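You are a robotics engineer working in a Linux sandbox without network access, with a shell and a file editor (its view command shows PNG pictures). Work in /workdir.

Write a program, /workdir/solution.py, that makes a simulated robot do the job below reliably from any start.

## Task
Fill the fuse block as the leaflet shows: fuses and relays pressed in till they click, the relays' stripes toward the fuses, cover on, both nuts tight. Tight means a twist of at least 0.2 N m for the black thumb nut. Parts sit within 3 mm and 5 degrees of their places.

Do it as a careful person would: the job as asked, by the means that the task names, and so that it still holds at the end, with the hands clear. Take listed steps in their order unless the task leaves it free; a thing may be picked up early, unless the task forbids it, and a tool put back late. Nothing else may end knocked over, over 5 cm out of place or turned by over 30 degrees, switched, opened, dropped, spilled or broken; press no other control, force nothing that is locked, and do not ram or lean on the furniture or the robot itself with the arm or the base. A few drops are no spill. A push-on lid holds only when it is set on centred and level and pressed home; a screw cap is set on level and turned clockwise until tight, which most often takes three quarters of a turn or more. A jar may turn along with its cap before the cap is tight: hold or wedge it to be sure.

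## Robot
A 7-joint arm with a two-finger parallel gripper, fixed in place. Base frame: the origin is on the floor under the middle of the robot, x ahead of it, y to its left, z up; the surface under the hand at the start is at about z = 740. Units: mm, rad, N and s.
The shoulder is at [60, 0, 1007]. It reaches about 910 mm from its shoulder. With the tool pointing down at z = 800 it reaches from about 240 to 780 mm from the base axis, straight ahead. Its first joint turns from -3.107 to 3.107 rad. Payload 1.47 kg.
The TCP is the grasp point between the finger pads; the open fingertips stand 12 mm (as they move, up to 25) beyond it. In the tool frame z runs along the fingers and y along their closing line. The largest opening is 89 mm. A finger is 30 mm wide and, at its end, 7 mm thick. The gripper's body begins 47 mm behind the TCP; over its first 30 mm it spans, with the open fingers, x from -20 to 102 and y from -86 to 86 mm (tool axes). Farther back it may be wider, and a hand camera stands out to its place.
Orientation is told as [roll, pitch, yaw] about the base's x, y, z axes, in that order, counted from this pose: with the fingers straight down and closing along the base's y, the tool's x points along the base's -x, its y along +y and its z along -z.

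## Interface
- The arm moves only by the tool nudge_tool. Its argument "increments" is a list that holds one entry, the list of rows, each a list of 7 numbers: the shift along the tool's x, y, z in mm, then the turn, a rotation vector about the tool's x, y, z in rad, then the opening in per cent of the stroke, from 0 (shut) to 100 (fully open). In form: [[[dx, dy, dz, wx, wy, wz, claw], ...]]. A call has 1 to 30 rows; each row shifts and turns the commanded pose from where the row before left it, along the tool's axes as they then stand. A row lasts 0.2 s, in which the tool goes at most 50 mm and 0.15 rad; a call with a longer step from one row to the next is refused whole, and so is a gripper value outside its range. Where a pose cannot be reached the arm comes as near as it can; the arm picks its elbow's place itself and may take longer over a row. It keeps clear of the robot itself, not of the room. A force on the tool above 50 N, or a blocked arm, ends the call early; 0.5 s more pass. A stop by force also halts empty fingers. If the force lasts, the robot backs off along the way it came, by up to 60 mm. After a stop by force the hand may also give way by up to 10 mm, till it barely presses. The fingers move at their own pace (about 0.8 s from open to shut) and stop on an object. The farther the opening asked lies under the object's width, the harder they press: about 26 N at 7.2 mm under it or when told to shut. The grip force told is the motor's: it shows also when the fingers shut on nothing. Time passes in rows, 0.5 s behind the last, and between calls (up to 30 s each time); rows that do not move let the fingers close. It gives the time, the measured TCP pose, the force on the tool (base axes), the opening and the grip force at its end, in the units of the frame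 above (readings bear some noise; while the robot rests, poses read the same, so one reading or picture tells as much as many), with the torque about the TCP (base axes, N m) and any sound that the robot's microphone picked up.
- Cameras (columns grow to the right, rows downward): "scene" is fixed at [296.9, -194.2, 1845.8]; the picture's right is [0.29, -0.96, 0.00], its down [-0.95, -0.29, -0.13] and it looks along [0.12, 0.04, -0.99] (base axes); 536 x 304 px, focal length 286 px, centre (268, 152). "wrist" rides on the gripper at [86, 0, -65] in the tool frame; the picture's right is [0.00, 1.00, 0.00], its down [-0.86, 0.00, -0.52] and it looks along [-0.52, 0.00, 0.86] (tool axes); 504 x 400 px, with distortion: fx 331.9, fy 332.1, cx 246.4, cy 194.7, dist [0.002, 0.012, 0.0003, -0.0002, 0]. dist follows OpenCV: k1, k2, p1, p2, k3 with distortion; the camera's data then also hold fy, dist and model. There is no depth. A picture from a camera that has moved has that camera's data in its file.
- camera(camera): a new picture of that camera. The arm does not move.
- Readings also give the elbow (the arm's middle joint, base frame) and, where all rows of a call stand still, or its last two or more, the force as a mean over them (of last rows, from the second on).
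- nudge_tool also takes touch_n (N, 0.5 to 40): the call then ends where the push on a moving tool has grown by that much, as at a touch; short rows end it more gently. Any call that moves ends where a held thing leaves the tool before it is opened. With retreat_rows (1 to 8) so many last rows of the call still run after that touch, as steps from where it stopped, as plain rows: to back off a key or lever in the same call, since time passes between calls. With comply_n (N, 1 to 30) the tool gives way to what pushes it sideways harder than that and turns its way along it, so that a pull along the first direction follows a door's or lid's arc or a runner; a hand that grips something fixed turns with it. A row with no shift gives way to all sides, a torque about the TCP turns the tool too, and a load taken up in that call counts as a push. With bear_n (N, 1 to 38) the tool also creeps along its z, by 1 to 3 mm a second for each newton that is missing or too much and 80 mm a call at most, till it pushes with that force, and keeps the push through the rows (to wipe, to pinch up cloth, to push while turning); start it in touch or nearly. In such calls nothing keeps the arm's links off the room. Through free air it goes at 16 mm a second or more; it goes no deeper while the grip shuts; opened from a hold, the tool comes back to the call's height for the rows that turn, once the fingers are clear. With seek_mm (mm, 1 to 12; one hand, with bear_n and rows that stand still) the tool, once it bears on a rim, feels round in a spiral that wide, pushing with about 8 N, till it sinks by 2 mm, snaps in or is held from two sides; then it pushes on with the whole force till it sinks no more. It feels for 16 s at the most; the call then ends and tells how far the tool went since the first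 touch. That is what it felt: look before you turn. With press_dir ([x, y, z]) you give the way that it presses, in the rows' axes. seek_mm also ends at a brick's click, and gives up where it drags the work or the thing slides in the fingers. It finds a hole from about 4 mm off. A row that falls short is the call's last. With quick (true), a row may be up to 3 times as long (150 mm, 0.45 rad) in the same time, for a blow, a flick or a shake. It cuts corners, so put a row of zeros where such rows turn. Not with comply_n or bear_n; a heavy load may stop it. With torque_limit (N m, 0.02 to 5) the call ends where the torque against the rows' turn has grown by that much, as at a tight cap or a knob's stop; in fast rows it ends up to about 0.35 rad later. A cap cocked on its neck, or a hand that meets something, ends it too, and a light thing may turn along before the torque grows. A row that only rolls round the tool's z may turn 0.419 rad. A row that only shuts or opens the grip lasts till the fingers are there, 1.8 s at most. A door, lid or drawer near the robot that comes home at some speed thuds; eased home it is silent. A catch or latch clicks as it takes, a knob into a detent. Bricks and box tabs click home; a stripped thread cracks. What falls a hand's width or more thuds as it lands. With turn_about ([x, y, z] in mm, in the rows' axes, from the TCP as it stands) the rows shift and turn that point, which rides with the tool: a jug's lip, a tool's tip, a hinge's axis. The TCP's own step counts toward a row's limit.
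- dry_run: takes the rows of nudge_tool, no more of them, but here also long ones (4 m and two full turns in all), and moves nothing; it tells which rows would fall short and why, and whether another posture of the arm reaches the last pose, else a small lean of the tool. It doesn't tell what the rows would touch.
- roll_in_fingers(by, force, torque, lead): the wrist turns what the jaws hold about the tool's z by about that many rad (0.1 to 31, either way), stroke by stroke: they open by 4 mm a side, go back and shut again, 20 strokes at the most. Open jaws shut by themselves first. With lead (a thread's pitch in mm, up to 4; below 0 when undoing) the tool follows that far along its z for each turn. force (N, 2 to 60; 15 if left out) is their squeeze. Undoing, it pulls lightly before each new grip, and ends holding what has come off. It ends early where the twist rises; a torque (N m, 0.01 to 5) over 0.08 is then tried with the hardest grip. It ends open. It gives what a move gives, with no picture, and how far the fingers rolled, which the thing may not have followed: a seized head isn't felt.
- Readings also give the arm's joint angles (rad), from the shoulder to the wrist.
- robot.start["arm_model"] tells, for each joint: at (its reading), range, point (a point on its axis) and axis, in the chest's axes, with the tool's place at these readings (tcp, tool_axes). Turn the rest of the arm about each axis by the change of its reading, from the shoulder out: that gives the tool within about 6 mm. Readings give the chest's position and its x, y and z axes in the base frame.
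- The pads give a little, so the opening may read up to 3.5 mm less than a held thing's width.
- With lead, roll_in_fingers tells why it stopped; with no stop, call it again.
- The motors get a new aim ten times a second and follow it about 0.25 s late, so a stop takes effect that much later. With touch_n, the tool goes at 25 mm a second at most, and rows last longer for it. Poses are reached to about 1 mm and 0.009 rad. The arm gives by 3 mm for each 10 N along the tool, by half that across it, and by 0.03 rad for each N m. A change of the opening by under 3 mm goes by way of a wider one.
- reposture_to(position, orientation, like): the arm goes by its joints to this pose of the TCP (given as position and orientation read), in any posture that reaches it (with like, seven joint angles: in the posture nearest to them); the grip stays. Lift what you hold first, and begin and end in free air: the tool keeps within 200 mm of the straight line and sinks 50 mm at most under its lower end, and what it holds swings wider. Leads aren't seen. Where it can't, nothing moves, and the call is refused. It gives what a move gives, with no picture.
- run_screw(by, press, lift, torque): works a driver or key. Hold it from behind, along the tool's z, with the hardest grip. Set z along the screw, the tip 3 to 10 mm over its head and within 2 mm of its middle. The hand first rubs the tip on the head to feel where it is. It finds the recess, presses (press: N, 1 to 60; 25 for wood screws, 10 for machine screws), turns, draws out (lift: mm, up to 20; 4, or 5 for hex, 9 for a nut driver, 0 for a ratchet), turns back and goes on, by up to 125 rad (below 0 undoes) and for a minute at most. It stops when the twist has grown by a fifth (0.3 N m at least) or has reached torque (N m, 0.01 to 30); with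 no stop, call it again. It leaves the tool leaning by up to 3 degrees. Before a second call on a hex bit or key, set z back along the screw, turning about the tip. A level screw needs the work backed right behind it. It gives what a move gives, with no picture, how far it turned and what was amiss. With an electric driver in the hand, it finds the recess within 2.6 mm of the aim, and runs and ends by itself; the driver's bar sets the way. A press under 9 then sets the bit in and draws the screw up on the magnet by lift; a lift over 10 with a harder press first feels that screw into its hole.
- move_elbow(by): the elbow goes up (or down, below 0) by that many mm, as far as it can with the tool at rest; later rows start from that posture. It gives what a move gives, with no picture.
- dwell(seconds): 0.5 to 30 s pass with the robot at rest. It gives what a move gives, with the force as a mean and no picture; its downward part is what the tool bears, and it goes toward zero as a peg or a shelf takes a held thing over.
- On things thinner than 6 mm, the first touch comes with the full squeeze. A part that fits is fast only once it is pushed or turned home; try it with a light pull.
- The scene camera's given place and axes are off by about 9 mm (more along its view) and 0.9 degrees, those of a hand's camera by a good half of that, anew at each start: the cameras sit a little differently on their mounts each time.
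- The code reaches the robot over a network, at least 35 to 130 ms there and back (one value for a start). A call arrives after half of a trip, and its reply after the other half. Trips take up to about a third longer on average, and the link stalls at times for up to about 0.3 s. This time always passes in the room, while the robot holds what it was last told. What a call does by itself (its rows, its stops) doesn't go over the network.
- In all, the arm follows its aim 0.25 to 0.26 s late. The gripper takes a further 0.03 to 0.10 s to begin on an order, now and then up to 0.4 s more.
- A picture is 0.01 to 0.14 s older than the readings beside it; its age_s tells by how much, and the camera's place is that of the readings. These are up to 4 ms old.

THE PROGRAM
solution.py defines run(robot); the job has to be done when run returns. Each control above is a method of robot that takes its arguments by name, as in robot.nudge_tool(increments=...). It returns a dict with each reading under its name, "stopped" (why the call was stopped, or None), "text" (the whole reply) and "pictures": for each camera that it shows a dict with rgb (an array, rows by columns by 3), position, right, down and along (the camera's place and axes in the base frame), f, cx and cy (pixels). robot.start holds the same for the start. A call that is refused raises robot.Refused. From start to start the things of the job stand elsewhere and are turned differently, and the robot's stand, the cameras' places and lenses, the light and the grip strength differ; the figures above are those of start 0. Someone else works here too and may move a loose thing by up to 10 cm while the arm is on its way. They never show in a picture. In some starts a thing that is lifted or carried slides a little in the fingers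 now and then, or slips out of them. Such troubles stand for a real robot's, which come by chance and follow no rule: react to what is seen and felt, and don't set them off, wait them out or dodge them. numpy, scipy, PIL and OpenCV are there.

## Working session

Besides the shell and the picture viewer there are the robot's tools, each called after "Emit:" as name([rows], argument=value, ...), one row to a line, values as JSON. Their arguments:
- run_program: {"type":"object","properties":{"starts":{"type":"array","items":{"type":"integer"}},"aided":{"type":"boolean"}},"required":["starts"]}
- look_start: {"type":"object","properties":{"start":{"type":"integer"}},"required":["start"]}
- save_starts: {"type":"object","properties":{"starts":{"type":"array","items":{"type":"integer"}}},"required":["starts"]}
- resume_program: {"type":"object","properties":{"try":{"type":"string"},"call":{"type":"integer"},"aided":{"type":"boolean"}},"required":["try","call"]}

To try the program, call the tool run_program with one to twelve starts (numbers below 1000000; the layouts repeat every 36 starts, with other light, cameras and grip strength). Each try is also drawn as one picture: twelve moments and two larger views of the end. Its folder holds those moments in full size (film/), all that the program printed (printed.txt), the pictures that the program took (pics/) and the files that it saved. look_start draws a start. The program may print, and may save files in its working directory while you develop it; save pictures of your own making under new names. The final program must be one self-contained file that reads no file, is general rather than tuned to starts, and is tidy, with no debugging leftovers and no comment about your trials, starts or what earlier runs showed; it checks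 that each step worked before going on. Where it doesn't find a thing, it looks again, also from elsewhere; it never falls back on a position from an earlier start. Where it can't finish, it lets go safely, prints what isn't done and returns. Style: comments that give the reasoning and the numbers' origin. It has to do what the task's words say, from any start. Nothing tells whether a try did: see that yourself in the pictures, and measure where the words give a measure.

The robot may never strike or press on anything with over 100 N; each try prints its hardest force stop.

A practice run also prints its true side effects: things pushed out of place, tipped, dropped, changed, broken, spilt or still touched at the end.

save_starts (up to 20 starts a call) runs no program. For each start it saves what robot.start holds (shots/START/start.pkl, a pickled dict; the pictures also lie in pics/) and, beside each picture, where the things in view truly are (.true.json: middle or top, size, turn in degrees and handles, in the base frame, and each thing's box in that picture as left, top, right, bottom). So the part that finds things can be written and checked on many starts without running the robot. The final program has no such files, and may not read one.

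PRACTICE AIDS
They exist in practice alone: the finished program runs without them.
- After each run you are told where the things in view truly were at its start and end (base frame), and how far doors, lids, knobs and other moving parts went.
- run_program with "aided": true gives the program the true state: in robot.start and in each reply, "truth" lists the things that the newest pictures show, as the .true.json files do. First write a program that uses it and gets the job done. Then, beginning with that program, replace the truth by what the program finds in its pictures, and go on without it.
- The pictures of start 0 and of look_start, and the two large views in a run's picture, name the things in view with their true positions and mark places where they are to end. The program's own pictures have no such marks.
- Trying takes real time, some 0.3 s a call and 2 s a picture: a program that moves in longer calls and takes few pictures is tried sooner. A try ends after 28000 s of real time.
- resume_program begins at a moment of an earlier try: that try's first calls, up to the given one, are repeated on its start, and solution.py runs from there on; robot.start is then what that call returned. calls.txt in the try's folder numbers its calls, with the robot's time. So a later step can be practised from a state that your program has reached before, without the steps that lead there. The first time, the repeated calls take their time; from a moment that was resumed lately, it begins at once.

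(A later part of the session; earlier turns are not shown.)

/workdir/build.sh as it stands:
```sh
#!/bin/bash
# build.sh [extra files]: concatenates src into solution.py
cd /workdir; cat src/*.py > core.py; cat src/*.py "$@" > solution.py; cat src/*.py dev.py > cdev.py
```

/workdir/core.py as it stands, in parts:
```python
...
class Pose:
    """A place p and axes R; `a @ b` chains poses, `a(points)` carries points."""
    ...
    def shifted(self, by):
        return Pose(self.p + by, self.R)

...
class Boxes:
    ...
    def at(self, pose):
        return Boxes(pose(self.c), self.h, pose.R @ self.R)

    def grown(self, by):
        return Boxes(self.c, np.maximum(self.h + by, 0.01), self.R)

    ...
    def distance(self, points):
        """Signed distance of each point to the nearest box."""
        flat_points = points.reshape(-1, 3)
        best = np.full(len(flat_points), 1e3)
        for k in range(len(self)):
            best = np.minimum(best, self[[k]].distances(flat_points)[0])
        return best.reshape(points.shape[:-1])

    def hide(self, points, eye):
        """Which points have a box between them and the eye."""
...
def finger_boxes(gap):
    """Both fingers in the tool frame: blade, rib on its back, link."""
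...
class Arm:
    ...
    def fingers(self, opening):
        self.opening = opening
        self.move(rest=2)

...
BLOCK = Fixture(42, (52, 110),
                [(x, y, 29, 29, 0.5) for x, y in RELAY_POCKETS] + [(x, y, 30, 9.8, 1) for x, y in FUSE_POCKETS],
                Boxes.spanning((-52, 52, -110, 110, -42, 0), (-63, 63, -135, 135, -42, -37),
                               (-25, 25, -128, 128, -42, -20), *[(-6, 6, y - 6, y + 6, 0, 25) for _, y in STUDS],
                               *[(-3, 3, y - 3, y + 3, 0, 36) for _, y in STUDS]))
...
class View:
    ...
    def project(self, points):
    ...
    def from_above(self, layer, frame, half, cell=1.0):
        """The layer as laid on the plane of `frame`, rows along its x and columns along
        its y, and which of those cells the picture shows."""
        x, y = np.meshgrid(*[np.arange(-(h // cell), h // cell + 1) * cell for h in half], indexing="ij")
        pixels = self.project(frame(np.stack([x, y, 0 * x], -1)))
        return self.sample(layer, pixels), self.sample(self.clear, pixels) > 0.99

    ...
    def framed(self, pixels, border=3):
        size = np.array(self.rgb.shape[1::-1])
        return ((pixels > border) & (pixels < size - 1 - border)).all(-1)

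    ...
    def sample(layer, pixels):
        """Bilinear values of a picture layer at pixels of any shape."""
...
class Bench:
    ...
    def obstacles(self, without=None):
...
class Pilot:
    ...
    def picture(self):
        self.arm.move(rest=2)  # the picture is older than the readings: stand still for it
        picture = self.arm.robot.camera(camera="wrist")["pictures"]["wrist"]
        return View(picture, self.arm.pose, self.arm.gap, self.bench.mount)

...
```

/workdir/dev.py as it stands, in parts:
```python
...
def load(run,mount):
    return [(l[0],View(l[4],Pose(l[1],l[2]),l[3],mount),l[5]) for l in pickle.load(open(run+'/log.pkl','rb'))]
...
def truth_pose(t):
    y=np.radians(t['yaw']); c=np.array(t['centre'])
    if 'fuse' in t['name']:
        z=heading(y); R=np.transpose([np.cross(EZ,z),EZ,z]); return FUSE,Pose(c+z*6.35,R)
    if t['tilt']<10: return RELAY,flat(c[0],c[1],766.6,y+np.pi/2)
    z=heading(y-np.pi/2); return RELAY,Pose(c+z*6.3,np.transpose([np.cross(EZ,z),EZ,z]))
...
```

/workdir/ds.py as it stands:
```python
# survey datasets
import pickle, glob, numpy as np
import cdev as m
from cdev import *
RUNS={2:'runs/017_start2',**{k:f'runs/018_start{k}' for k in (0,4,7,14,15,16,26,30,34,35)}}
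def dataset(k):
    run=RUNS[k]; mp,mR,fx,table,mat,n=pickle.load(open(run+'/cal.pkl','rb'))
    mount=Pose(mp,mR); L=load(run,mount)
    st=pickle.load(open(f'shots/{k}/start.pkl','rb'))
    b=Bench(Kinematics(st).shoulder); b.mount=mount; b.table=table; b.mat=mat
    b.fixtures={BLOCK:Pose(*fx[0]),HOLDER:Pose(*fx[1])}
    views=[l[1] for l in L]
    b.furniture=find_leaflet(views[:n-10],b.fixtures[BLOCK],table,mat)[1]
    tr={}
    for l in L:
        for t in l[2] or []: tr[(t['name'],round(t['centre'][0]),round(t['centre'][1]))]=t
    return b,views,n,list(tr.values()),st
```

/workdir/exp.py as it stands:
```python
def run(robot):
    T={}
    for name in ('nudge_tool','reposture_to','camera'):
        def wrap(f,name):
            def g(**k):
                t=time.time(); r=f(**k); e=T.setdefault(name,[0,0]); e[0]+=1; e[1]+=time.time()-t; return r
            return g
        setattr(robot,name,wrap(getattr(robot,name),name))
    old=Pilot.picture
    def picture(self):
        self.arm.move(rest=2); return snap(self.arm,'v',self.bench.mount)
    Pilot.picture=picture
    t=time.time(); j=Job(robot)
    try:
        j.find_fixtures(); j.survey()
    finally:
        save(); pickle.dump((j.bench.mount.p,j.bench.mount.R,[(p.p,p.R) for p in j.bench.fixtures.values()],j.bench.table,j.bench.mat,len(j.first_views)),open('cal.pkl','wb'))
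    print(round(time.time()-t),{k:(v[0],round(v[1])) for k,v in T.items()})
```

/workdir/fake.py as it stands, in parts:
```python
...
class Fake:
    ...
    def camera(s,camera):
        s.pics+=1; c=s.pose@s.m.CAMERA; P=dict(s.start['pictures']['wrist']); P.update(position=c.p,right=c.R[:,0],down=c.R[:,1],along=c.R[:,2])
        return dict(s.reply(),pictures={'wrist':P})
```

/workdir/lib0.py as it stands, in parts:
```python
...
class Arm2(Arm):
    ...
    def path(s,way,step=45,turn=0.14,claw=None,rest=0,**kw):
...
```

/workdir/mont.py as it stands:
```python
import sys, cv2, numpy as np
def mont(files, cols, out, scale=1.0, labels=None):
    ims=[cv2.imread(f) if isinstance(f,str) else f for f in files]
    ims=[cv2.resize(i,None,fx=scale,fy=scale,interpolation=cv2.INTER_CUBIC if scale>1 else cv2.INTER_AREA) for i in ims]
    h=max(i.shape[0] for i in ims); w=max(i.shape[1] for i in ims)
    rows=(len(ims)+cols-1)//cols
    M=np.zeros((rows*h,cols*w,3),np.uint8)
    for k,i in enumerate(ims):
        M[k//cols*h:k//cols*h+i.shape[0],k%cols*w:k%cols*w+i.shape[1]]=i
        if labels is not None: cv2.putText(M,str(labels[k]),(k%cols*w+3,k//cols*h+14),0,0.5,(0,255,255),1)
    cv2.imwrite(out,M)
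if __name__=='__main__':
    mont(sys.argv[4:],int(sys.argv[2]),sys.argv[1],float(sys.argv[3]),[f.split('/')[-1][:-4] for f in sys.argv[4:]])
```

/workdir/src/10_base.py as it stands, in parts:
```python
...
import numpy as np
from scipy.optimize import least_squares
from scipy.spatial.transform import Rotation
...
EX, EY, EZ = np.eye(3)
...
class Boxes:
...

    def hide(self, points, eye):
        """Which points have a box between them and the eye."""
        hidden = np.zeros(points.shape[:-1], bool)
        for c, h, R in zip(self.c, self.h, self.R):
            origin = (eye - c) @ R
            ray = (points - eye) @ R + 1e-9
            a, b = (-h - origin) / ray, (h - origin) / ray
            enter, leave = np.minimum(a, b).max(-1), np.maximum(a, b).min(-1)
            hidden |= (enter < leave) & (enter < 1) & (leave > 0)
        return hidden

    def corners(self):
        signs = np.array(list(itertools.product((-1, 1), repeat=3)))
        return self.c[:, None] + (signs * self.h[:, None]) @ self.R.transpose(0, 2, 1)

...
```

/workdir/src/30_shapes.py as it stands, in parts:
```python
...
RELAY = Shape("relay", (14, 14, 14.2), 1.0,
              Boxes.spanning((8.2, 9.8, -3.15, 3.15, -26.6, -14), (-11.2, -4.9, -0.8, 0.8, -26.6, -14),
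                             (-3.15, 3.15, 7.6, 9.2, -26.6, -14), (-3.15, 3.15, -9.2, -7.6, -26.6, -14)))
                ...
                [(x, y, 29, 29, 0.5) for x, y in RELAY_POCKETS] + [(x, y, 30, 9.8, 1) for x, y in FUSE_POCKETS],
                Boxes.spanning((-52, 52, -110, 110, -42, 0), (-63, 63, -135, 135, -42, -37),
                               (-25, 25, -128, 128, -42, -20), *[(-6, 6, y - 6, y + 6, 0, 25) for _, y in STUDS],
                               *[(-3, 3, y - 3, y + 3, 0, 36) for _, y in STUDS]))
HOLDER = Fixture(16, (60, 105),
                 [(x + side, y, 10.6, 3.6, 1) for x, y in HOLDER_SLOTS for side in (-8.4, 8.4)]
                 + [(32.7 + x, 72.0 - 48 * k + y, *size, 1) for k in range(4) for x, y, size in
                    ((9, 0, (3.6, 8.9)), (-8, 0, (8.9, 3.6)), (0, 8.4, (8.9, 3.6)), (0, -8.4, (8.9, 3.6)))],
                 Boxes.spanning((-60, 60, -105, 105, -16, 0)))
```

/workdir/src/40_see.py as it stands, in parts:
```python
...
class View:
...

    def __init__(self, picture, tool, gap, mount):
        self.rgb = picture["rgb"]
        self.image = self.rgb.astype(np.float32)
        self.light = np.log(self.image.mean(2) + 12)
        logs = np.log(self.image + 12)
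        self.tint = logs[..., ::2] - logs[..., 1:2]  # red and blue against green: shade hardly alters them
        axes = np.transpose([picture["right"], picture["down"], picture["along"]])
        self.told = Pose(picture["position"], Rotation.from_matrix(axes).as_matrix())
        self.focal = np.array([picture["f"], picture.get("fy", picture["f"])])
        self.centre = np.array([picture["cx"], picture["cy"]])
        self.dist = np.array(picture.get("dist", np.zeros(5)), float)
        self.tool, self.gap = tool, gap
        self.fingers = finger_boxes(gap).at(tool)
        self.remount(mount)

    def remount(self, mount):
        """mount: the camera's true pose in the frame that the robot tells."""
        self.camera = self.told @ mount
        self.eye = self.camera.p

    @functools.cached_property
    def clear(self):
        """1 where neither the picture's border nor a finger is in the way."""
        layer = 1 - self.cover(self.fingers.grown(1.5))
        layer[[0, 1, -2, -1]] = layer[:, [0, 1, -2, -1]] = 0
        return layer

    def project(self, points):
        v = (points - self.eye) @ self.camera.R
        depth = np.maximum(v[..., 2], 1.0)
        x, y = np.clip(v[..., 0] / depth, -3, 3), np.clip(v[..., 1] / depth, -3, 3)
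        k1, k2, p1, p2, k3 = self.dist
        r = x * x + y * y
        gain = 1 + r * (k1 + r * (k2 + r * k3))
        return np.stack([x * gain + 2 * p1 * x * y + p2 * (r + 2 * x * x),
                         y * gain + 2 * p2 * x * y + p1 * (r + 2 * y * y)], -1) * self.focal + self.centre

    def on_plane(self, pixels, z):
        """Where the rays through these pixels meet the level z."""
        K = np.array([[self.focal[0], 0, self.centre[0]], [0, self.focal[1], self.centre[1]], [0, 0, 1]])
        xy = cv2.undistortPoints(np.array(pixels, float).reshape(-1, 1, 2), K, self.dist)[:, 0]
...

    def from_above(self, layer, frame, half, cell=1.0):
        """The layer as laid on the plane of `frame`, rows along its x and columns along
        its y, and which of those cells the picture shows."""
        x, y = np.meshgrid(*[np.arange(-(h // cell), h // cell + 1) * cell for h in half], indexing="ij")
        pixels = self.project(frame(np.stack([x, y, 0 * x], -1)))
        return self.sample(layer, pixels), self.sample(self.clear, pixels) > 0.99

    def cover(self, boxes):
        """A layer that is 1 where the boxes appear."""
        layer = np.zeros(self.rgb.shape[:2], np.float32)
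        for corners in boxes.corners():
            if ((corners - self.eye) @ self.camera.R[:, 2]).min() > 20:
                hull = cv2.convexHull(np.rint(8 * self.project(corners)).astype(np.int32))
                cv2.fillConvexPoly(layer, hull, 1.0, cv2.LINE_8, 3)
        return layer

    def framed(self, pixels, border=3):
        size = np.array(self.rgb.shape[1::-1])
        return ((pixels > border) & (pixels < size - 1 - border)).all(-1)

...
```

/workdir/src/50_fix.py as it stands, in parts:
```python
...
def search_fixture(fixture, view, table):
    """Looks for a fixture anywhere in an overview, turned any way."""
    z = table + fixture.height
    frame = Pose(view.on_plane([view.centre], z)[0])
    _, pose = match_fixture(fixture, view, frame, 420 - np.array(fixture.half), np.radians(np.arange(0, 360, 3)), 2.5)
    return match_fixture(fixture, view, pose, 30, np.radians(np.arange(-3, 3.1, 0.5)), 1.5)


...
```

View /workdir/tmp/m.png

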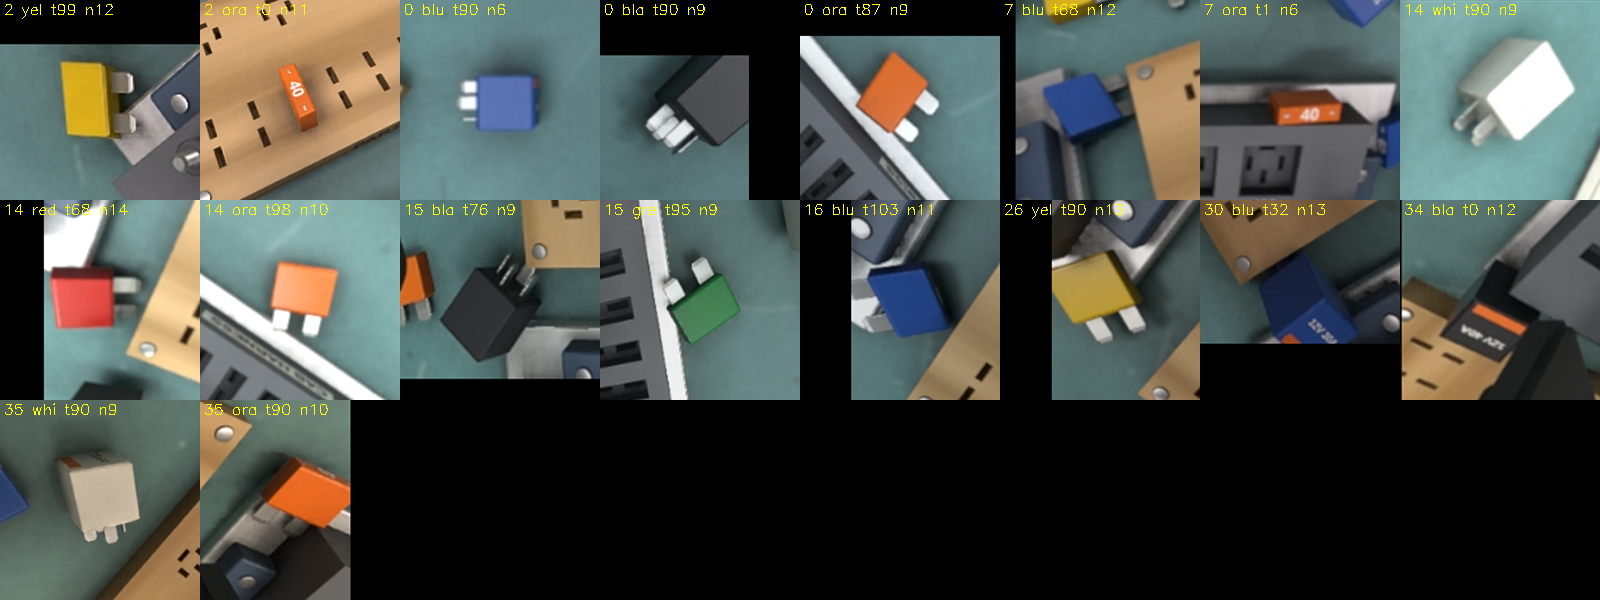

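```bash
cd /workdir && python -c "
from ds import *
from mont import mont
import cv2
b,v,n,tr,st=dataset(4)
B=b.fixtures[BLOCK]
ims=[];lab=[]
for z in (8,14,18,22):
    acc=[]
    for x in v[n-10:]:
        fr=Pose(B((0,-120,z-42)),B.R)
        p,s=x.from_above(x.image,fr,(75,45),0.25)
        xs,ys=np.meshgrid(np.arange(-300,301)*.25,np.arange(-180,181)*.25,indexing='ij')
        P=fr(np.stack([xs,ys,0*xs],-1))
        s&=~BLOCK.boxes[[0]].at(B).hide(P,x.eye)
        p[~s]=np.nan; acc.append(p)
    im=np.nan_to_num(np.nanmean(acc,0)).astype(np.uint8)[...,::-1].copy()
    im=np.clip(im*1.3,0,255).astype(np.uint8)
    for g in range(-70,71,10): cv2.line(im,(0,300+4*g),(8,300+4*g),(0,0,255),1); cv2.putText(im,str(g),(10,304+4*g),0,.35,(0,0,255))
    for g in range(-40,41,10): cv2.line(im,(180+4*g,590),(180+4*g,600),(0,0,255),1); cv2.putText(im,str(g-120),(165+4*g,585),0,.33,(0,0,255))
    ims.append(im); lab.append(z)
mont(ims,4,'tmp/m.png',1.0,lab)
mont([x.rgb[...,::-1].copy() for x in v[n-10:n-4]],3,'tmp/m2.png',1.25)
" 2>/dev/null
```

```text
(no output)
```

View /workdir/tmp/m.png

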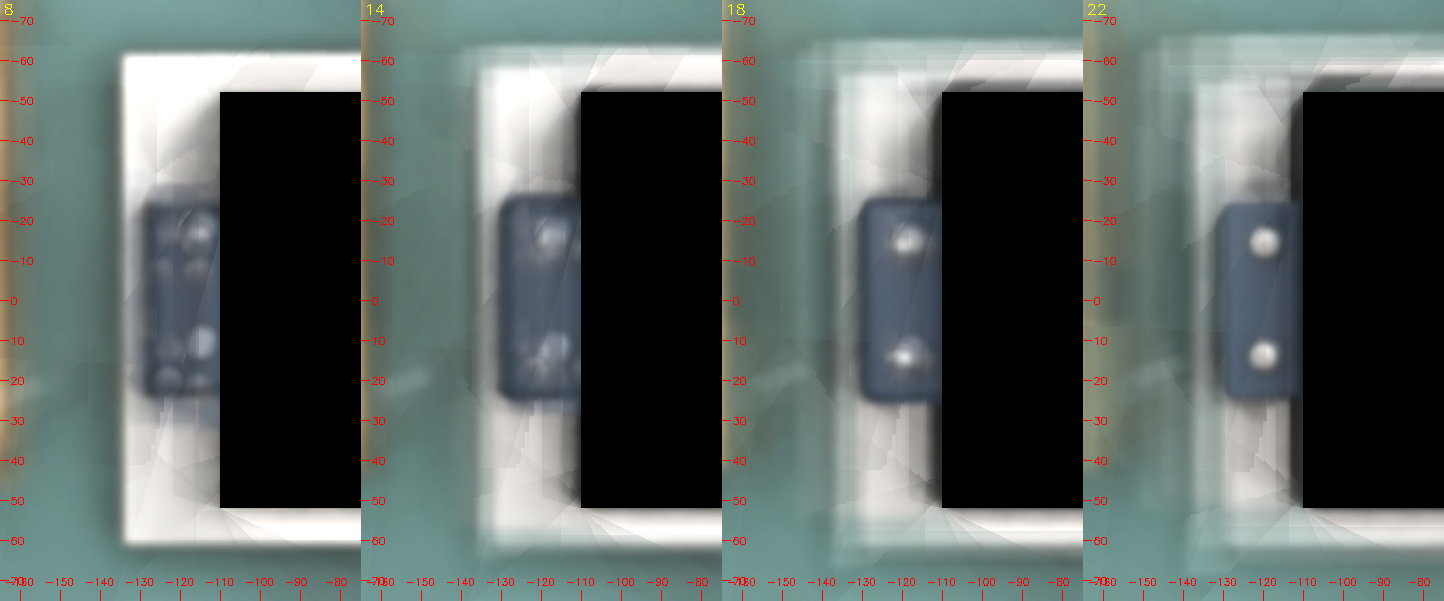

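View /workdir/tmp/m2.png

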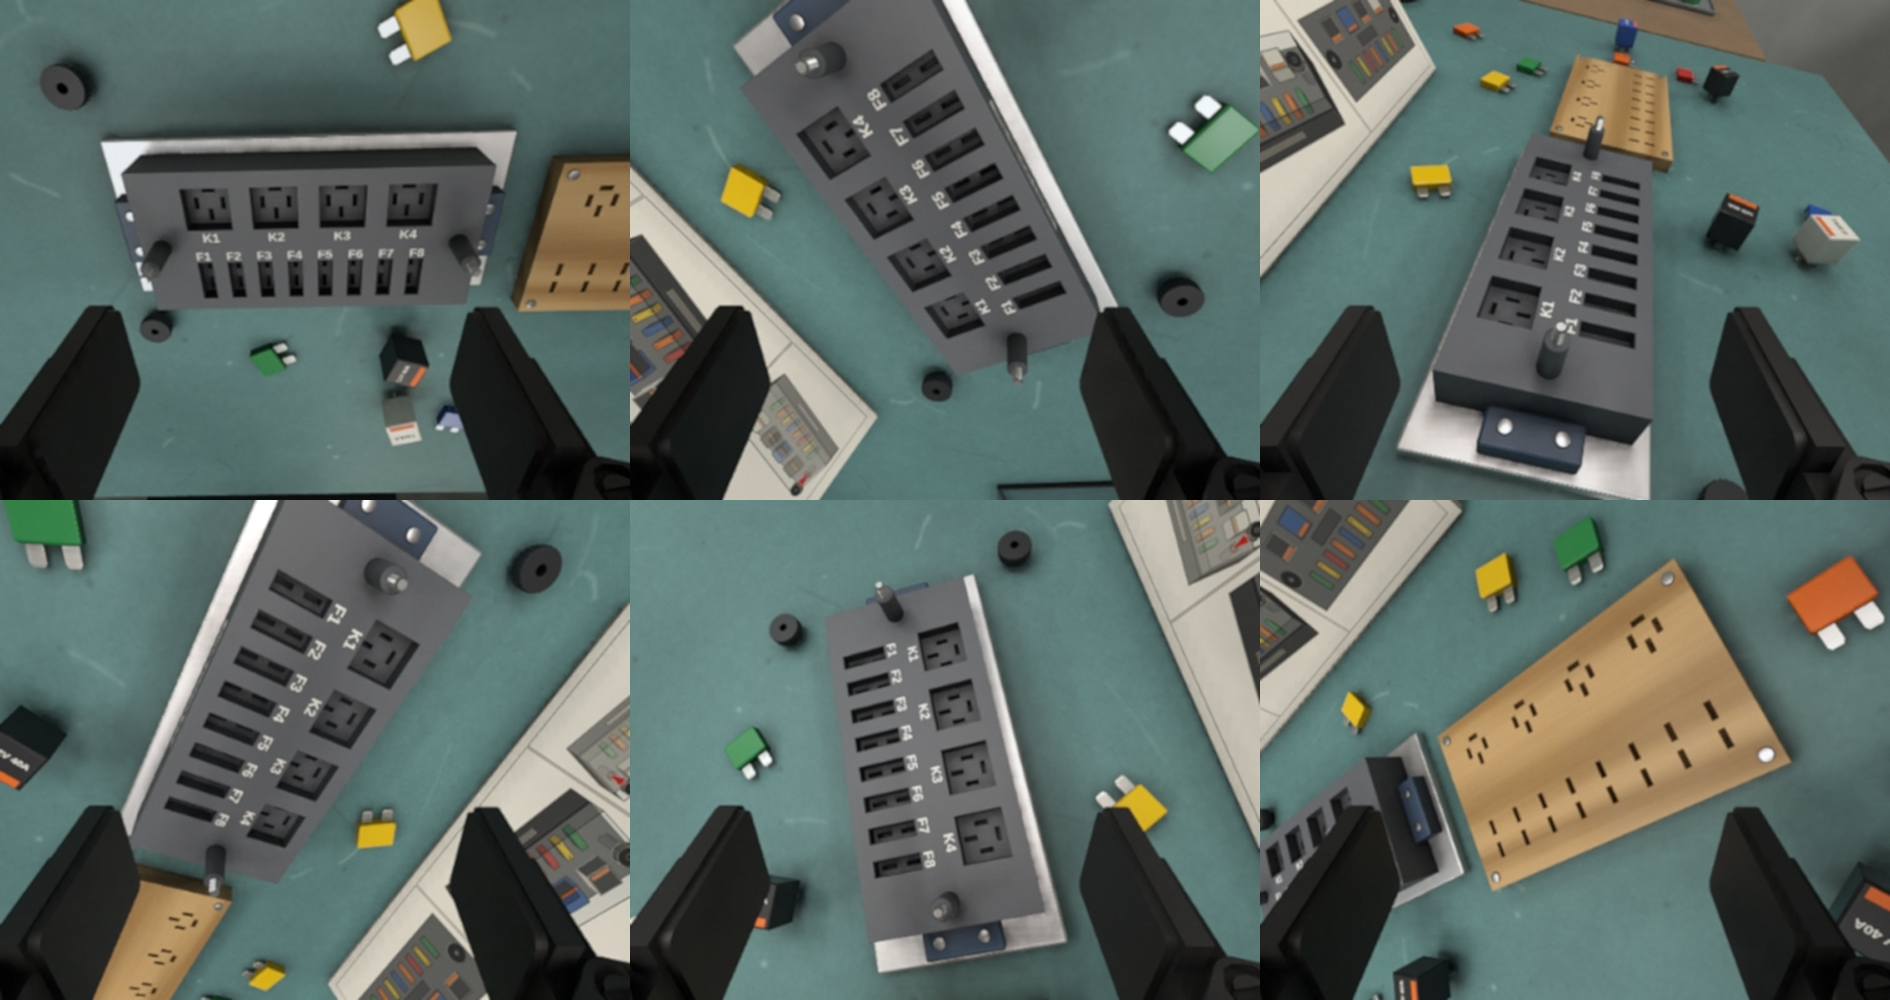

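```bash
cd /workdir && python - <<'EOF'
import re
s=open('src/30_shapes.py').read()
s=s.replace("(-63, 63, -135, 135, -42, -37)","(-62, 62, -134, 134, -42, -34)").replace("(-25, 25, -128, 128, -42, -20)","(-25, 25, -130, 130, -42, -20.5)")
open('src/30_shapes.py','w').write(s)
EOF
./build.sh dev.py exp.py; cat > tmp/col.py <<'EOF'
import sys; sys.path.insert(0,'/workdir')
from ds import *
import collections
rng=np.random.default_rng(0)
D=collections.defaultdict(list)
for k in RUNS:
    b,v,n,tr,st=dataset(k); B=b.fixtures[BLOCK]; H=b.fixtures[HOLDER]
    things=[]
    for t in tr:
        nm=t['name']
        if ('fuse' in nm and abs(t['tilt']-90)<1 or 'relay' in nm and (t['tilt']<1 or abs(t['tilt']-90)<1)) and t['foot_top_z'][0]==740:
            sh,p=truth_pose(t); things.append((nm.split()[0]+' '+sh.name,sh,p.shifted([.7,.9,.5])))
    occ=b.obstacles()
    for _,sh,p in things: occ=occ+sh.body.at(p).grown(-1.5)
    def samp(P,name,occ):
        for x in v[n-10:]:
            u=x.project(P); ok=x.framed(u)&(x.sample(x.clear,u)>.99)&~occ.hide(P,x.eye)
            if ok.any(): D[name].append(np.c_[x.sample(x.image,u[ok]),np.full(ok.sum(),k),np.full(ok.sum(),np.exp(np.median(x.light))-12)])
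    for nm,sh,p in things:
        P=rng.uniform(-1,1,(60,3))*(sh.half-2.5); ax=rng.integers(0,3,60); P[np.arange(60),ax]=np.sign(P[np.arange(60),ax])*sh.half[ax]
        if sh is RELAY:
            P=P[np.abs(P[:,2])<14]
            if p.R[2,2]>.9: samp(p(np.c_[np.full(8,-9.5),np.linspace(-8,8,8),np.full(8,14.3)]),'stripe',occ)
        else: samp(p(np.c_[np.repeat([-8.2,8.2],3),np.zeros(6),np.tile([-15,-17,-19],2)]),'legs',occ)
        samp(p(P),nm,occ)
    for t in tr:
        if 'nut' in t['name']:
            a=np.arange(12)*.52; samp(np.c_[t['centre'][0]+.7+8*np.cos(a),t['centre'][1]+.9+8*np.sin(a),np.full(12,755.5)],'nut',occ)
    samp(B(np.c_[np.full(30,-47.),np.linspace(-100,100,30),np.full(30,.2)]),'block',occ)
    samp(B(np.c_[np.full(30,-57.),np.linspace(-130,130,30),np.full(30,-33.5)]),'plate',occ)
    samp(B(np.c_[np.linspace(-7,7,8),np.full(8,122),np.full(8,-20)]),'clamp',occ)
    samp(H(np.c_[rng.uniform(-12,12,40),rng.uniform(-100,100,40),np.full(40,.2)]),'wood',occ)
    P=B(np.c_[rng.uniform(-200,-70,200),rng.uniform(-350,250,200),np.full(200,-41.8)])
    P=P[occ.distance(P)>12]; 
    for t in tr:
        if 'cover' in t['name'] or 'nut' in t['name']: P=P[np.linalg.norm(P-t['centre'],axis=1)>t['size'][0]*.6+15]
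    samp(P,'mat',occ)
D={k:np.concatenate(x) for k,x in D.items()}
pickle.dump(D,open('tmp/col.pkl','wb'))
for k in RUNS:
    print(k,*[(nm,np.median(D[nm][D[nm][:,3]==k,:3],0).round()) for nm in ('block','mat','wood','red fuse')])
EOF
python tmp/col.py; python - <<'EOF'
import pickle,numpy as np,cv2
D=pickle.load(open('/workdir/tmp/col.pkl','rb'))
ks=np.unique(D['block'][:,3]); W={k:np.median(D['block'][D['block'][:,3]==k,:3],0) for k in ks}
im=np.full((900,1800,3),255,np.uint8)
np.set_printoptions(suppress=True,precision=2,linewidth=200)
for nm,d in sorted(D.items()):
    w=np.array([W[k]/W[k].mean() for k in d[:,3]]); c=d[:,:3]/w
    a=c[:,0]-(c[:,1]+c[:,2])/2; b=(c[:,1]-c[:,2])*.866; s=c.max(1)+10
    hue=np.degrees(np.arctan2(b,a)); hue=(hue+60)%360-60; sat=np.hypot(a,b)/s; val=c.mean(1)/d[:,4]
    q=[2,10,50,90,98]
    print('%-13s'%nm,len(d),'hue',np.percentile(hue,q).round(),'sat',np.percentile(sat,q),'val',np.percentile(val,q))
    for i in np.random.permutation(len(d))[:1500]:
        col=tuple(int(x) for x in d[i,2::-1]*.9)
        cv2.circle(im,(int(450+430*a[i]/s[i]),int(450-430*b[i]/s[i])),1,col,-1)
        cv2.circle(im,(int(920+850*sat[i]),int(600-250*np.log(val[i]))),1,col,-1)
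cv2.imwrite('/workdir/tmp/m.png',im)
EOF
```

```text
2 ('block', array([120., 118., 123.])) ('mat', array([117., 147., 146.])) ('wood', array([188., 146., 101.])) ('red fuse', array([nan, nan, nan]))
0 ('block', array([103., 109., 116.])) ('mat', array([ 94., 129., 131.])) ('wood', array([153., 129.,  91.])) ('red fuse', array([109.,  53.,  51.]))
4 ('block', array([104., 105., 107.])) ('mat', array([ 97., 126., 121.])) ('wood', array([164., 130.,  87.])) ('red fuse', array([101.,  60.,  57.]))
7 ('block', array([106., 106., 110.])) ('mat', array([101., 130., 129.])) ('wood', array([172., 137.,  95.])) ('red fuse', array([132.,  52.,  48.]))
14 ('block', array([149., 156., 160.])) ('mat', array([138., 181., 178.])) ('wood', array([224., 186., 131.])) ('red fuse', array([nan, nan, nan]))
15 ('block', array([106., 111., 115.])) ('mat', array([100., 135., 133.])) ('wood', array([166., 136.,  93.])) ('red fuse', array([103.,  54.,  51.]))
16 ('block', array([ 98., 103., 109.])) ('mat', array([ 93., 128., 128.])) ('wood', array([149., 124.,  87.])) ('red fuse', array([139.,  58.,  56.]))
26 ('block', array([94., 94., 99.])) ('mat', array([ 86., 112., 111.])) ('wood', array([143., 112.,  77.])) ('red fuse', array([113.,  50.,  46.]))
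30 ('block', array([97., 95., 98.])) ('mat', array([ 86., 112., 109.])) ('wood', array([142., 109.,  74.])) ('red fuse', array([88., 48., 45.]))
34 ('block', array([114., 115., 118.])) ('mat', array([107., 141., 138.])) ('wood', array([176., 140.,  93.])) ('red fuse', array([143.,  57.,  52.]))
35 ('block', array([112., 107., 101.])) ('mat', array([103., 126., 114.])) ('wood', array([160., 120.,  73.])) ('red fuse', array([118.,  49.,  41.]))
black relay   3282 hue [ 19.  87. 168. 178. 187.] sat [0.02 0.05 0.16 0.22 0.34] val [0.17 0.2  0.35 0.73 0.95]
block         2741 hue [-46.  -5.  78. 242. 286.] sat [0.   0.   0.01 0.01 0.02] val [0.85 0.91 0.99 1.07 1.14]
blue fuse     2264 hue [176. 193. 219. 224. 226.] sat [0.05 0.2  0.42 0.56 0.59] val [0.21 0.36 0.78 1.07 1.45]
blue relay    1312 hue [170. 195. 216. 221. 226.] sat [0.16 0.24 0.47 0.56 0.57] val [0.34 0.39 0.54 0.92 1.1 ]
clamp         522 hue [208. 211. 214. 218. 221.] sat [0.05 0.07 0.16 0.24 0.25] val [0.61 0.64 0.73 1.11 1.21]
green fuse    5595 hue [ 92. 122. 133. 152. 163.] sat [0.09 0.19 0.36 0.5  0.53] val [0.19 0.28 0.75 1.1  1.39]
legs          3119 hue [ 15.  21.  46.  99. 218.] sat [0.02 0.04 0.07 0.49 0.7 ] val [0.69 0.89 1.38 2.19 2.41]
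mat           11020 hue [133. 166. 169. 171. 172.] sat [0.15 0.17 0.19 0.22 0.24] val [0.75 0.91 1.08 1.21 1.28]
nut           1380 hue [ -8.  14.  34. 112. 191.] sat [0.01 0.01 0.03 0.05 0.06] val [0.44 0.47 0.62 0.76 0.91]
orange fuse   5753 hue [ 17.  18.  21.  49. 164.] sat [0.06 0.13 0.55 0.7  0.73] val [0.31 0.43 0.97 1.31 1.61]
plate         1690 hue [17. 22. 35. 46. 89.] sat [0.03 0.04 0.06 0.07 0.66] val [0.74 1.36 1.85 2.21 2.35]
red fuse      2584 hue [  2.   2.   3.  19. 165.] sat [0.06 0.15 0.55 0.71 0.73] val [0.23 0.34 0.77 0.98 1.2 ]
stripe        1718 hue [-13.  14.  19.  22.  24.] sat [0.27 0.38 0.56 0.65 0.69] val [0.87 1.01 1.18 1.4  1.59]
white relay   1951 hue [ 21.  41.  73. 145. 167.] sat [0.05 0.06 0.08 0.12 0.28] val [0.6  0.76 1.07 1.76 2.11]
wood          4309 hue [32. 32. 34. 35. 36.] sat [0.32 0.35 0.39 0.42 0.44] val [0.95 1.04 1.19 1.38 1.47]
yellow fuse   5509 hue [ 44.  46.  49.  64. 158.] sat [0.12 0.25 0.59 0.75 0.78] val [0.36 0.51 1.14 1.44 1.61]
numpy/_core/fromnumeric.py:3860: RuntimeWarning: Mean of empty slice.
  return _methods._mean(a, axis=axis, dtype=dtype,
numpy/_core/_methods.py:136: RuntimeWarning: invalid value encountered in divide
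  ret = um.true_divide(
```

View /workdir/tmp/m.png

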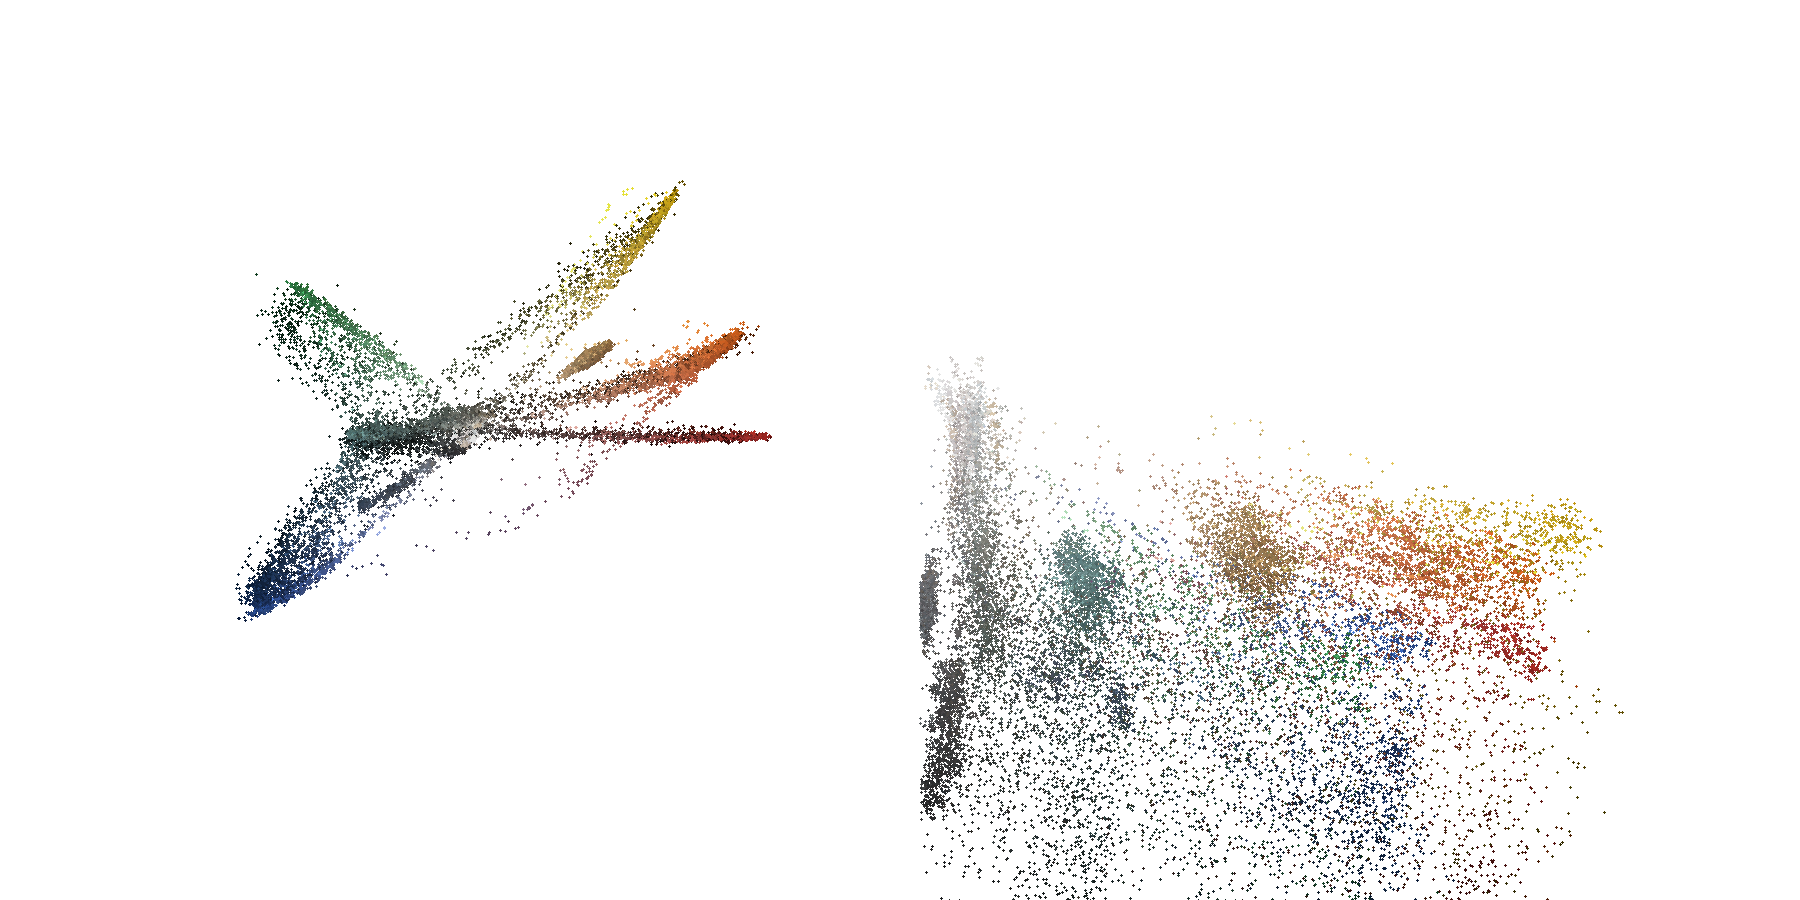

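```bash
cd /workdir
python - <<'EOF'
import pickle,numpy as np,cv2
from scipy.cluster.vq import kmeans2
D=pickle.load(open('/workdir/tmp/col.pkl','rb'))
ks=np.unique(D['block'][:,3]); W={k:np.median(D['block'][D['block'][:,3]==k,:3],0) for k in ks}
for nm,d in sorted(D.items()):
    c=100*d[:,:3]/np.array([W[k] for k in d[:,3]])
    f=np.log(c+15); f=np.c_[f.mean(1),3*(f-f.mean(1,keepdims=True))]
    _,l=kmeans2(f,7,seed=1,minit='++',iter=30)
    o=sorted([(np.median(c[l==i],0).round().astype(int).tolist(),int(100*(l==i).mean())) for i in range(7) if (l==i).any()],key=lambda e:sum(e[0]))
    br=c[np.argsort(c.min(1))[-len(c)//100:]].mean(0).round()
    print('%-12s'%nm,' '.join('%s%d'%(str(tuple(a)).replace(' ',''),b) for a,b in o),br)
EOF
```

```text
black relay  (18,24,23)24 (22,25,23)15 (30,39,37)21 (44,56,54)15 (53,55,53)10 (70,87,82)9 (128,78,51)2 [ 94. 110. 104.]
block        (83,83,83)6 (90,90,90)13 (96,96,96)22 (101,101,101)24 (107,107,107)17 (113,113,112)11 (123,123,122)5 [127. 127. 126.]
blue fuse    (15,33,57)11 (24,36,47)10 (53,65,73)16 (42,72,129)20 (57,80,128)17 (64,85,118)16 (124,132,146)6 [171. 171. 172.]
blue relay   (23,44,76)42 (30,47,66)25 (68,71,86)3 (63,82,92)17 (93,68,83)0 (53,76,117)10 (182,96,66)0 [ 98. 110. 126.]
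clamp        (55,60,66)4 (60,68,78)9 (57,69,82)17 (61,73,87)15 (68,75,85)16 (71,77,84)14 (108,112,118)22 [117. 121. 125.]
green fuse   (13,38,23)14 (31,54,39)11 (61,84,72)15 (48,114,63)19 (60,108,71)16 (90,131,96)17 (125,152,122)6 [184. 191. 175.]
legs         (54,78,121)1 (99,101,92)23 (117,97,80)7 (193,103,33)4 (177,103,60)5 (154,152,142)27 (219,217,207)29 [253. 252. 242.]
mat          (29,39,37)0 (139,38,33)0 (76,99,94)16 (89,116,111)40 (205,104,50)0 (103,132,126)40 (149,129,98)1 [139. 159. 150.]
nut          (45,45,44)14 (45,47,47)3 (56,55,54)18 (62,61,59)14 (70,69,67)19 (78,76,74)17 (89,88,85)10 [102. 100.  96.]
orange fuse  (75,36,16)12 (81,57,43)14 (64,69,63)11 (193,91,30)18 (182,93,45)18 (176,106,70)17 (159,136,108)7 [215. 211. 200.]
plate        (74,27,24)0 (193,92,32)1 (124,120,114)8 (170,122,95)1 (204,165,33)0 (194,162,61)0 (198,193,185)87 [249. 248. 239.]
red fuse     (65,18,16)9 (53,27,25)10 (57,62,59)10 (90,63,59)14 (160,44,38)24 (152,56,51)16 (143,75,70)13 [170. 124. 117.]
stripe       (129,86,97)3 (189,96,49)18 (203,97,40)9 (192,104,60)28 (183,107,71)20 (177,115,85)11 (171,123,107)7 [200. 159. 133.]
white relay  (57,64,62)4 (80,84,76)21 (85,101,96)7 (101,104,94)22 (198,105,58)1 (126,129,118)20 (177,172,159)21 [224. 222. 207.]
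wood         (138,60,16)0 (128,98,64)13 (147,112,70)10 (143,114,78)20 (155,121,79)23 (169,136,91)19 (168,138,99)12 [189. 156. 116.]
yellow fuse  (69,61,20)9 (89,73,11)6 (88,84,51)15 (78,90,74)10 (195,159,26)18 (185,157,47)20 (171,152,69)18 [214. 202. 164.]
```

```bash
cd /workdir && python - <<'EOF'
s=open('src/40_see.py').read()
old=s[s.index("    def __init__(self, picture, tool, gap, mount):"):s.index("    def from_above(")]
new='''    def __init__(self, picture, tool, gap, mount):
        self.focal = np.array([picture["f"], picture.get("fy", picture["f"])])
        self.centre = np.array([picture["cx"], picture["cy"]])
        lens = np.r_[np.c_[np.diag(self.focal), self.centre], [EZ]]
        maps = cv2.initUndistortRectifyMap(lens, np.array(picture.get("dist", np.zeros(5)), float), None, lens,
                                           picture["rgb"].shape[1::-1], cv2.CV_32FC1)
        self.rgb = cv2.remap(picture["rgb"], *maps, cv2.INTER_CUBIC, borderMode=cv2.BORDER_REPLICATE)
        axes = np.transpose([picture["right"], picture["down"], picture["along"]])
        self.told = Pose(picture["position"], Rotation.from_matrix(axes).as_matrix())
        self.tool, self.gap = tool, gap
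        self.fingers = finger_boxes(gap).at(tool)
        self.remount(mount)

    def remount(self, mount):
        """mount: the camera's true pose in the frame that the robot tells."""
        self.camera = self.told @ mount
        self.eye = self.camera.p

    @functools.cached_property
    def image(self):
        return self.rgb.astype(np.float32)

    @property
    def light(self):
        return np.log(self.image.mean(2) + 12)

    @property
    def tint(self):
        """Red and blue against green: shade hardly alters them."""
        logs = np.log(self.image + 12)
        return logs[..., ::2] - logs[..., 1:2]

    @functools.cached_property
    def clear(self):
        """1 where neither the picture's border nor a finger is in the way."""
        layer = 1 - self.cover(self.fingers.grown(1.5))
        layer[:3] = layer[-3:] = layer[:, :3] = layer[:, -3:] = 0
        return layer

    def locate(self, points):
        """The points' pixels and their depths."""
        v = (points - self.eye) @ self.camera.R
        return v[..., :2] / np.maximum(v[..., 2:], 1.0) * self.focal + self.centre, v[..., 2]

    def project(self, points):
        return self.locate(points)[0]

    def rays(self, pixels):
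        return (pixels - self.centre) / self.focal @ self.camera.R[:, :2].T + self.camera.R[:, 2]

    def on_plane(self, pixel, z):
        """Where the ray through a pixel meets the level z."""
        ray = self.rays(pixel)
        return self.eye + ray * (z - self.eye[2]) / min(ray[2], -1e-3)

    def depth_of(self, boxes):
        """A layer with the depth of the nearest box, infinite where there is none."""
        layer = np.full(self.rgb.shape[:2], np.inf, np.float32)
        for k in range(len(boxes)):
            rows, columns = np.nonzero(self.cover(boxes[[k]]))
            enter, _ = boxes.passage(k, self.eye, self.rays(np.c_[columns, rows]))
            layer[rows, columns] = np.minimum(layer[rows, columns], enter)
        return layer

'''
s=s.replace(old,new)
old=s[s.index("    def cover(self, boxes):"):s.index("    def framed(")]
new='''    def cover(self, boxes):
        """A layer that is 1 where the boxes appear."""
        layer = np.zeros(self.rgb.shape[:2], np.float32)
        for pixels, depths in zip(*self.locate(boxes.corners())):
            if depths.max() > 20:
                hull = cv2.convexHull(np.rint(8 * np.clip(pixels, -3e4, 3e4)).astype(np.int32))
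                cv2.fillConvexPoly(layer, hull, 1.0, cv2.LINE_8, 3)
        return layer

'''
s=s.replace(old,new)
open('src/40_see.py','w').write(s)
s=open('src/10_base.py').read()
old=s[s.index("    def hide(self"):s.index("    def corners(")]
new='''    def passage(self, k, eye, rays):
        """At how many times its length each ray from the eye enters and leaves box k."""
        origin, rays = (eye - self.c[k]) @ self.R[k], rays @ self.R[k] + 1e-9
        a, b = (-self.h[k] - origin) / rays, (self.h[k] - origin) / rays
        return np.minimum(a, b).max(-1), np.maximum(a, b).min(-1)

    def hide(self, points, eye):
        """Which points have a box between them and the eye."""
        hidden = np.zeros(points.shape[:-1], bool)
        for k in range(len(self)):
            enter, leave = self.passage(k, eye, points - eye)
            hidden |= (enter < leave) & (enter < 1) & (leave > 0)
        return hidden

'''
s=s.replace(old,new); open('src/10_base.py','w').write(s)
s=open('src/50_fix.py').read()
s=s.replace("view.on_plane([view.centre], z)[0]","view.on_plane(view.centre, z)"); open('src/50_fix.py','w').write(s)
EOF
cat > src/52_paint.py <<'EOF'
# ---------------------------------------------------------------- colours

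# Each surface in shade, in plain light, lit by the mat and in glare, with the block's top as (100, 100, 100).
TONES = {
    "green": [(13, 38, 23), (48, 114, 63), (52, 82, 62), (115, 152, 115)],
    "yellow": [(75, 62, 10), (200, 162, 22), (82, 82, 55), (190, 172, 110)],
    "red": [(60, 17, 15), (162, 42, 35), (65, 48, 46), (168, 100, 92)],
    "orange": [(75, 36, 16), (198, 92, 28), (75, 58, 47), (192, 128, 95)],
    "blue": [(15, 33, 57), (38, 72, 135), (48, 64, 82), (100, 114, 155)],
    "black": [(14, 19, 18), (26, 26, 25), (42, 51, 49), (80, 78, 75)],
    "white": [(70, 76, 70), (105, 108, 98), (178, 173, 159), (224, 222, 207)],
    "metal": [(75, 76, 70), (155, 152, 142), (245, 243, 233)],
    "mat": [(42, 58, 54), (70, 96, 91), (86, 116, 111), (114, 140, 133)],
    "wood": [(62, 52, 36), (150, 115, 70), (175, 142, 100)],
    "housing": [(22, 25, 25), (50, 54, 53), (115, 115, 115)],
    "clamp": [(25, 35, 44), (57, 70, 85), (108, 112, 118)],
}
PAINTS = ("green", "yellow", "red", "orange", "blue", "black", "white")


class Palette:
    """Tells how much a pixel's colour speaks for a paint, from -1 to 1."""

    BINS = (64, 64, 28)

    def __init__(self, grey):
        self.gain = (100 / grey).astype(np.float32)
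        random = np.random.default_rng(0)
        often = {}
        for name, tones in TONES.items():
            mixed = random.dirichlet([0.4] * len(tones), 40000) @ tones * random.lognormal(0, 0.1, (40000, 1))
            counts = np.bincount(self.bins(mixed), minlength=np.prod(self.BINS)).reshape(self.BINS)
            often[name] = gaussian_filter(counts / 40000, (0.9, 0.9, 0.6)).ravel().astype(np.float32)
        # What else a pixel may show depends on what stands behind: mat, block or holder.
        grounds = [0.5 * often["mat"], 0.2 * often["mat"] + often["housing"] + often["metal"] + 0.3 * often["clamp"],
                   0.2 * often["mat"] + often["wood"]]
        loose = 0.1 * sum(often[name] for name in PAINTS)
        self.odds = {name: np.concatenate([2 * own / (own + ground + loose + 1e-6) - 1 for ground in grounds])
                     for name, own in often.items()}
        self.odds["mat"] = np.tile(2 * often["mat"] / (often["mat"] + loose + 1e-5) - 1, 3)

    def bins(self, rgb):
        """Two axes of colour, scaled by the strongest channel, and one of brightness."""
        r, g, b = np.moveaxis(rgb, -1, 0)
        scale = 40 / (np.maximum(np.maximum(r, g), b) + 10)
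        axes = (r - (g + b) / 2) * scale + 30, 0.866 * (g - b) * scale + 30, 8 * np.log((r + g + b + 30) / 30)
        return np.ravel_multi_index([axis.astype(int) for axis in axes], self.BINS, mode="clip")


class Clues:
    """A view read for loose things, given what is known to be there."""

    def __init__(self, view, bench):
        self.view, self.odds = view, bench.palette.odds
        block, holder = (view.depth_of(f.boxes.at(pose).grown(0.7)) for f, pose in bench.fixtures.items())
        ground = np.where(holder < block, 2, block < np.inf)
        colours = cv2.GaussianBlur(view.image, (0, 0), 0.6) * bench.palette.gain
        self.bins = (bench.palette.bins(colours) + ground * np.prod(Palette.BINS)).astype(np.int32)
        self.depth = np.minimum(block, holder)
        self.open = view.clear > 0.5
        self.set_aside(bench.furniture[:1].grown(4))  # the leaflet shows pictures of the parts

    def set_aside(self, boxes):
        self.open &= self.view.cover(boxes) == 0

    def read(self, points):
        """The colour bins at the points, and which of the points are in plain sight."""
        pixels, depth = self.view.locate(points)
        rows, columns = (np.clip(pixels[..., k] + 0.5, 0, self.bins.shape[1 - k] - 1).astype(int) for k in (1, 0))
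        return self.bins[rows, columns], self.open[rows, columns] & (depth < self.depth[rows, columns] + 1)


EOF
sed -i 's/^from scipy.optimize import least_squares/from scipy.ndimage import gaussian_filter, maximum_filter\nfrom scipy.optimize import least_squares/' src/10_base.py
cat >> src/50_fix.py <<'EOF'
def block_grey(views, block):
    """The colour of the block's top in this light; the margins beside the pockets are bare."""
    points = block([(x, y, 0) for x in (-47, 47) for y in range(-100, 101, 10)])
    seen = [view.sample(view.image, view.project(points))[view.sample(view.clear, view.project(points)) > 0.99]
            for view in views]
    return np.median(np.concatenate(seen), 0)


EOF
./build.sh; sed -i 's/^    tr={}/    b.palette=Palette(block_grey(views[n-10:n],b.fixtures[BLOCK]))\n    tr={}/' ds.py
cat > tmp/ev.py <<'EOF'
import sys; sys.path.insert(0,'/workdir')
from ds import *
from mont import mont
COL=dict(green=(0,255,0),yellow=(0,255,255),red=(0,0,255),orange=(0,130,255),blue=(255,0,0),black=(160,0,160),white=(255,255,255))
ims=[]
for k,i in eval(sys.argv[1]):
    b,v,n,tr,st=dataset(k); t=time.time(); c=Clues(v[n+i],b); print(time.time()-t)
    o=np.zeros(c.bins.shape+(3,))
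    for p,col in COL.items(): o+=np.clip(c.odds[p][c.bins],0,1)[...,None]*col
    o+=np.clip(c.odds['mat'][c.bins],0,1)[...,None]*np.array([50,50,0])
    ims+=[v[n+i].rgb[...,::-1].copy(),(np.clip(o,0,255)*c.open[...,None]).astype(np.uint8)]
mont(ims,4,'tmp/m.png',1.0)
EOF
python tmp/ev.py "[(30,7),(30,8),(14,1),(14,8),(35,-2),(4,-8)]"
```

```text
0.023519277572631836
0.01804065704345703
0.015665769577026367
0.016906261444091797
0.021060705184936523
0.022139787673950195
```

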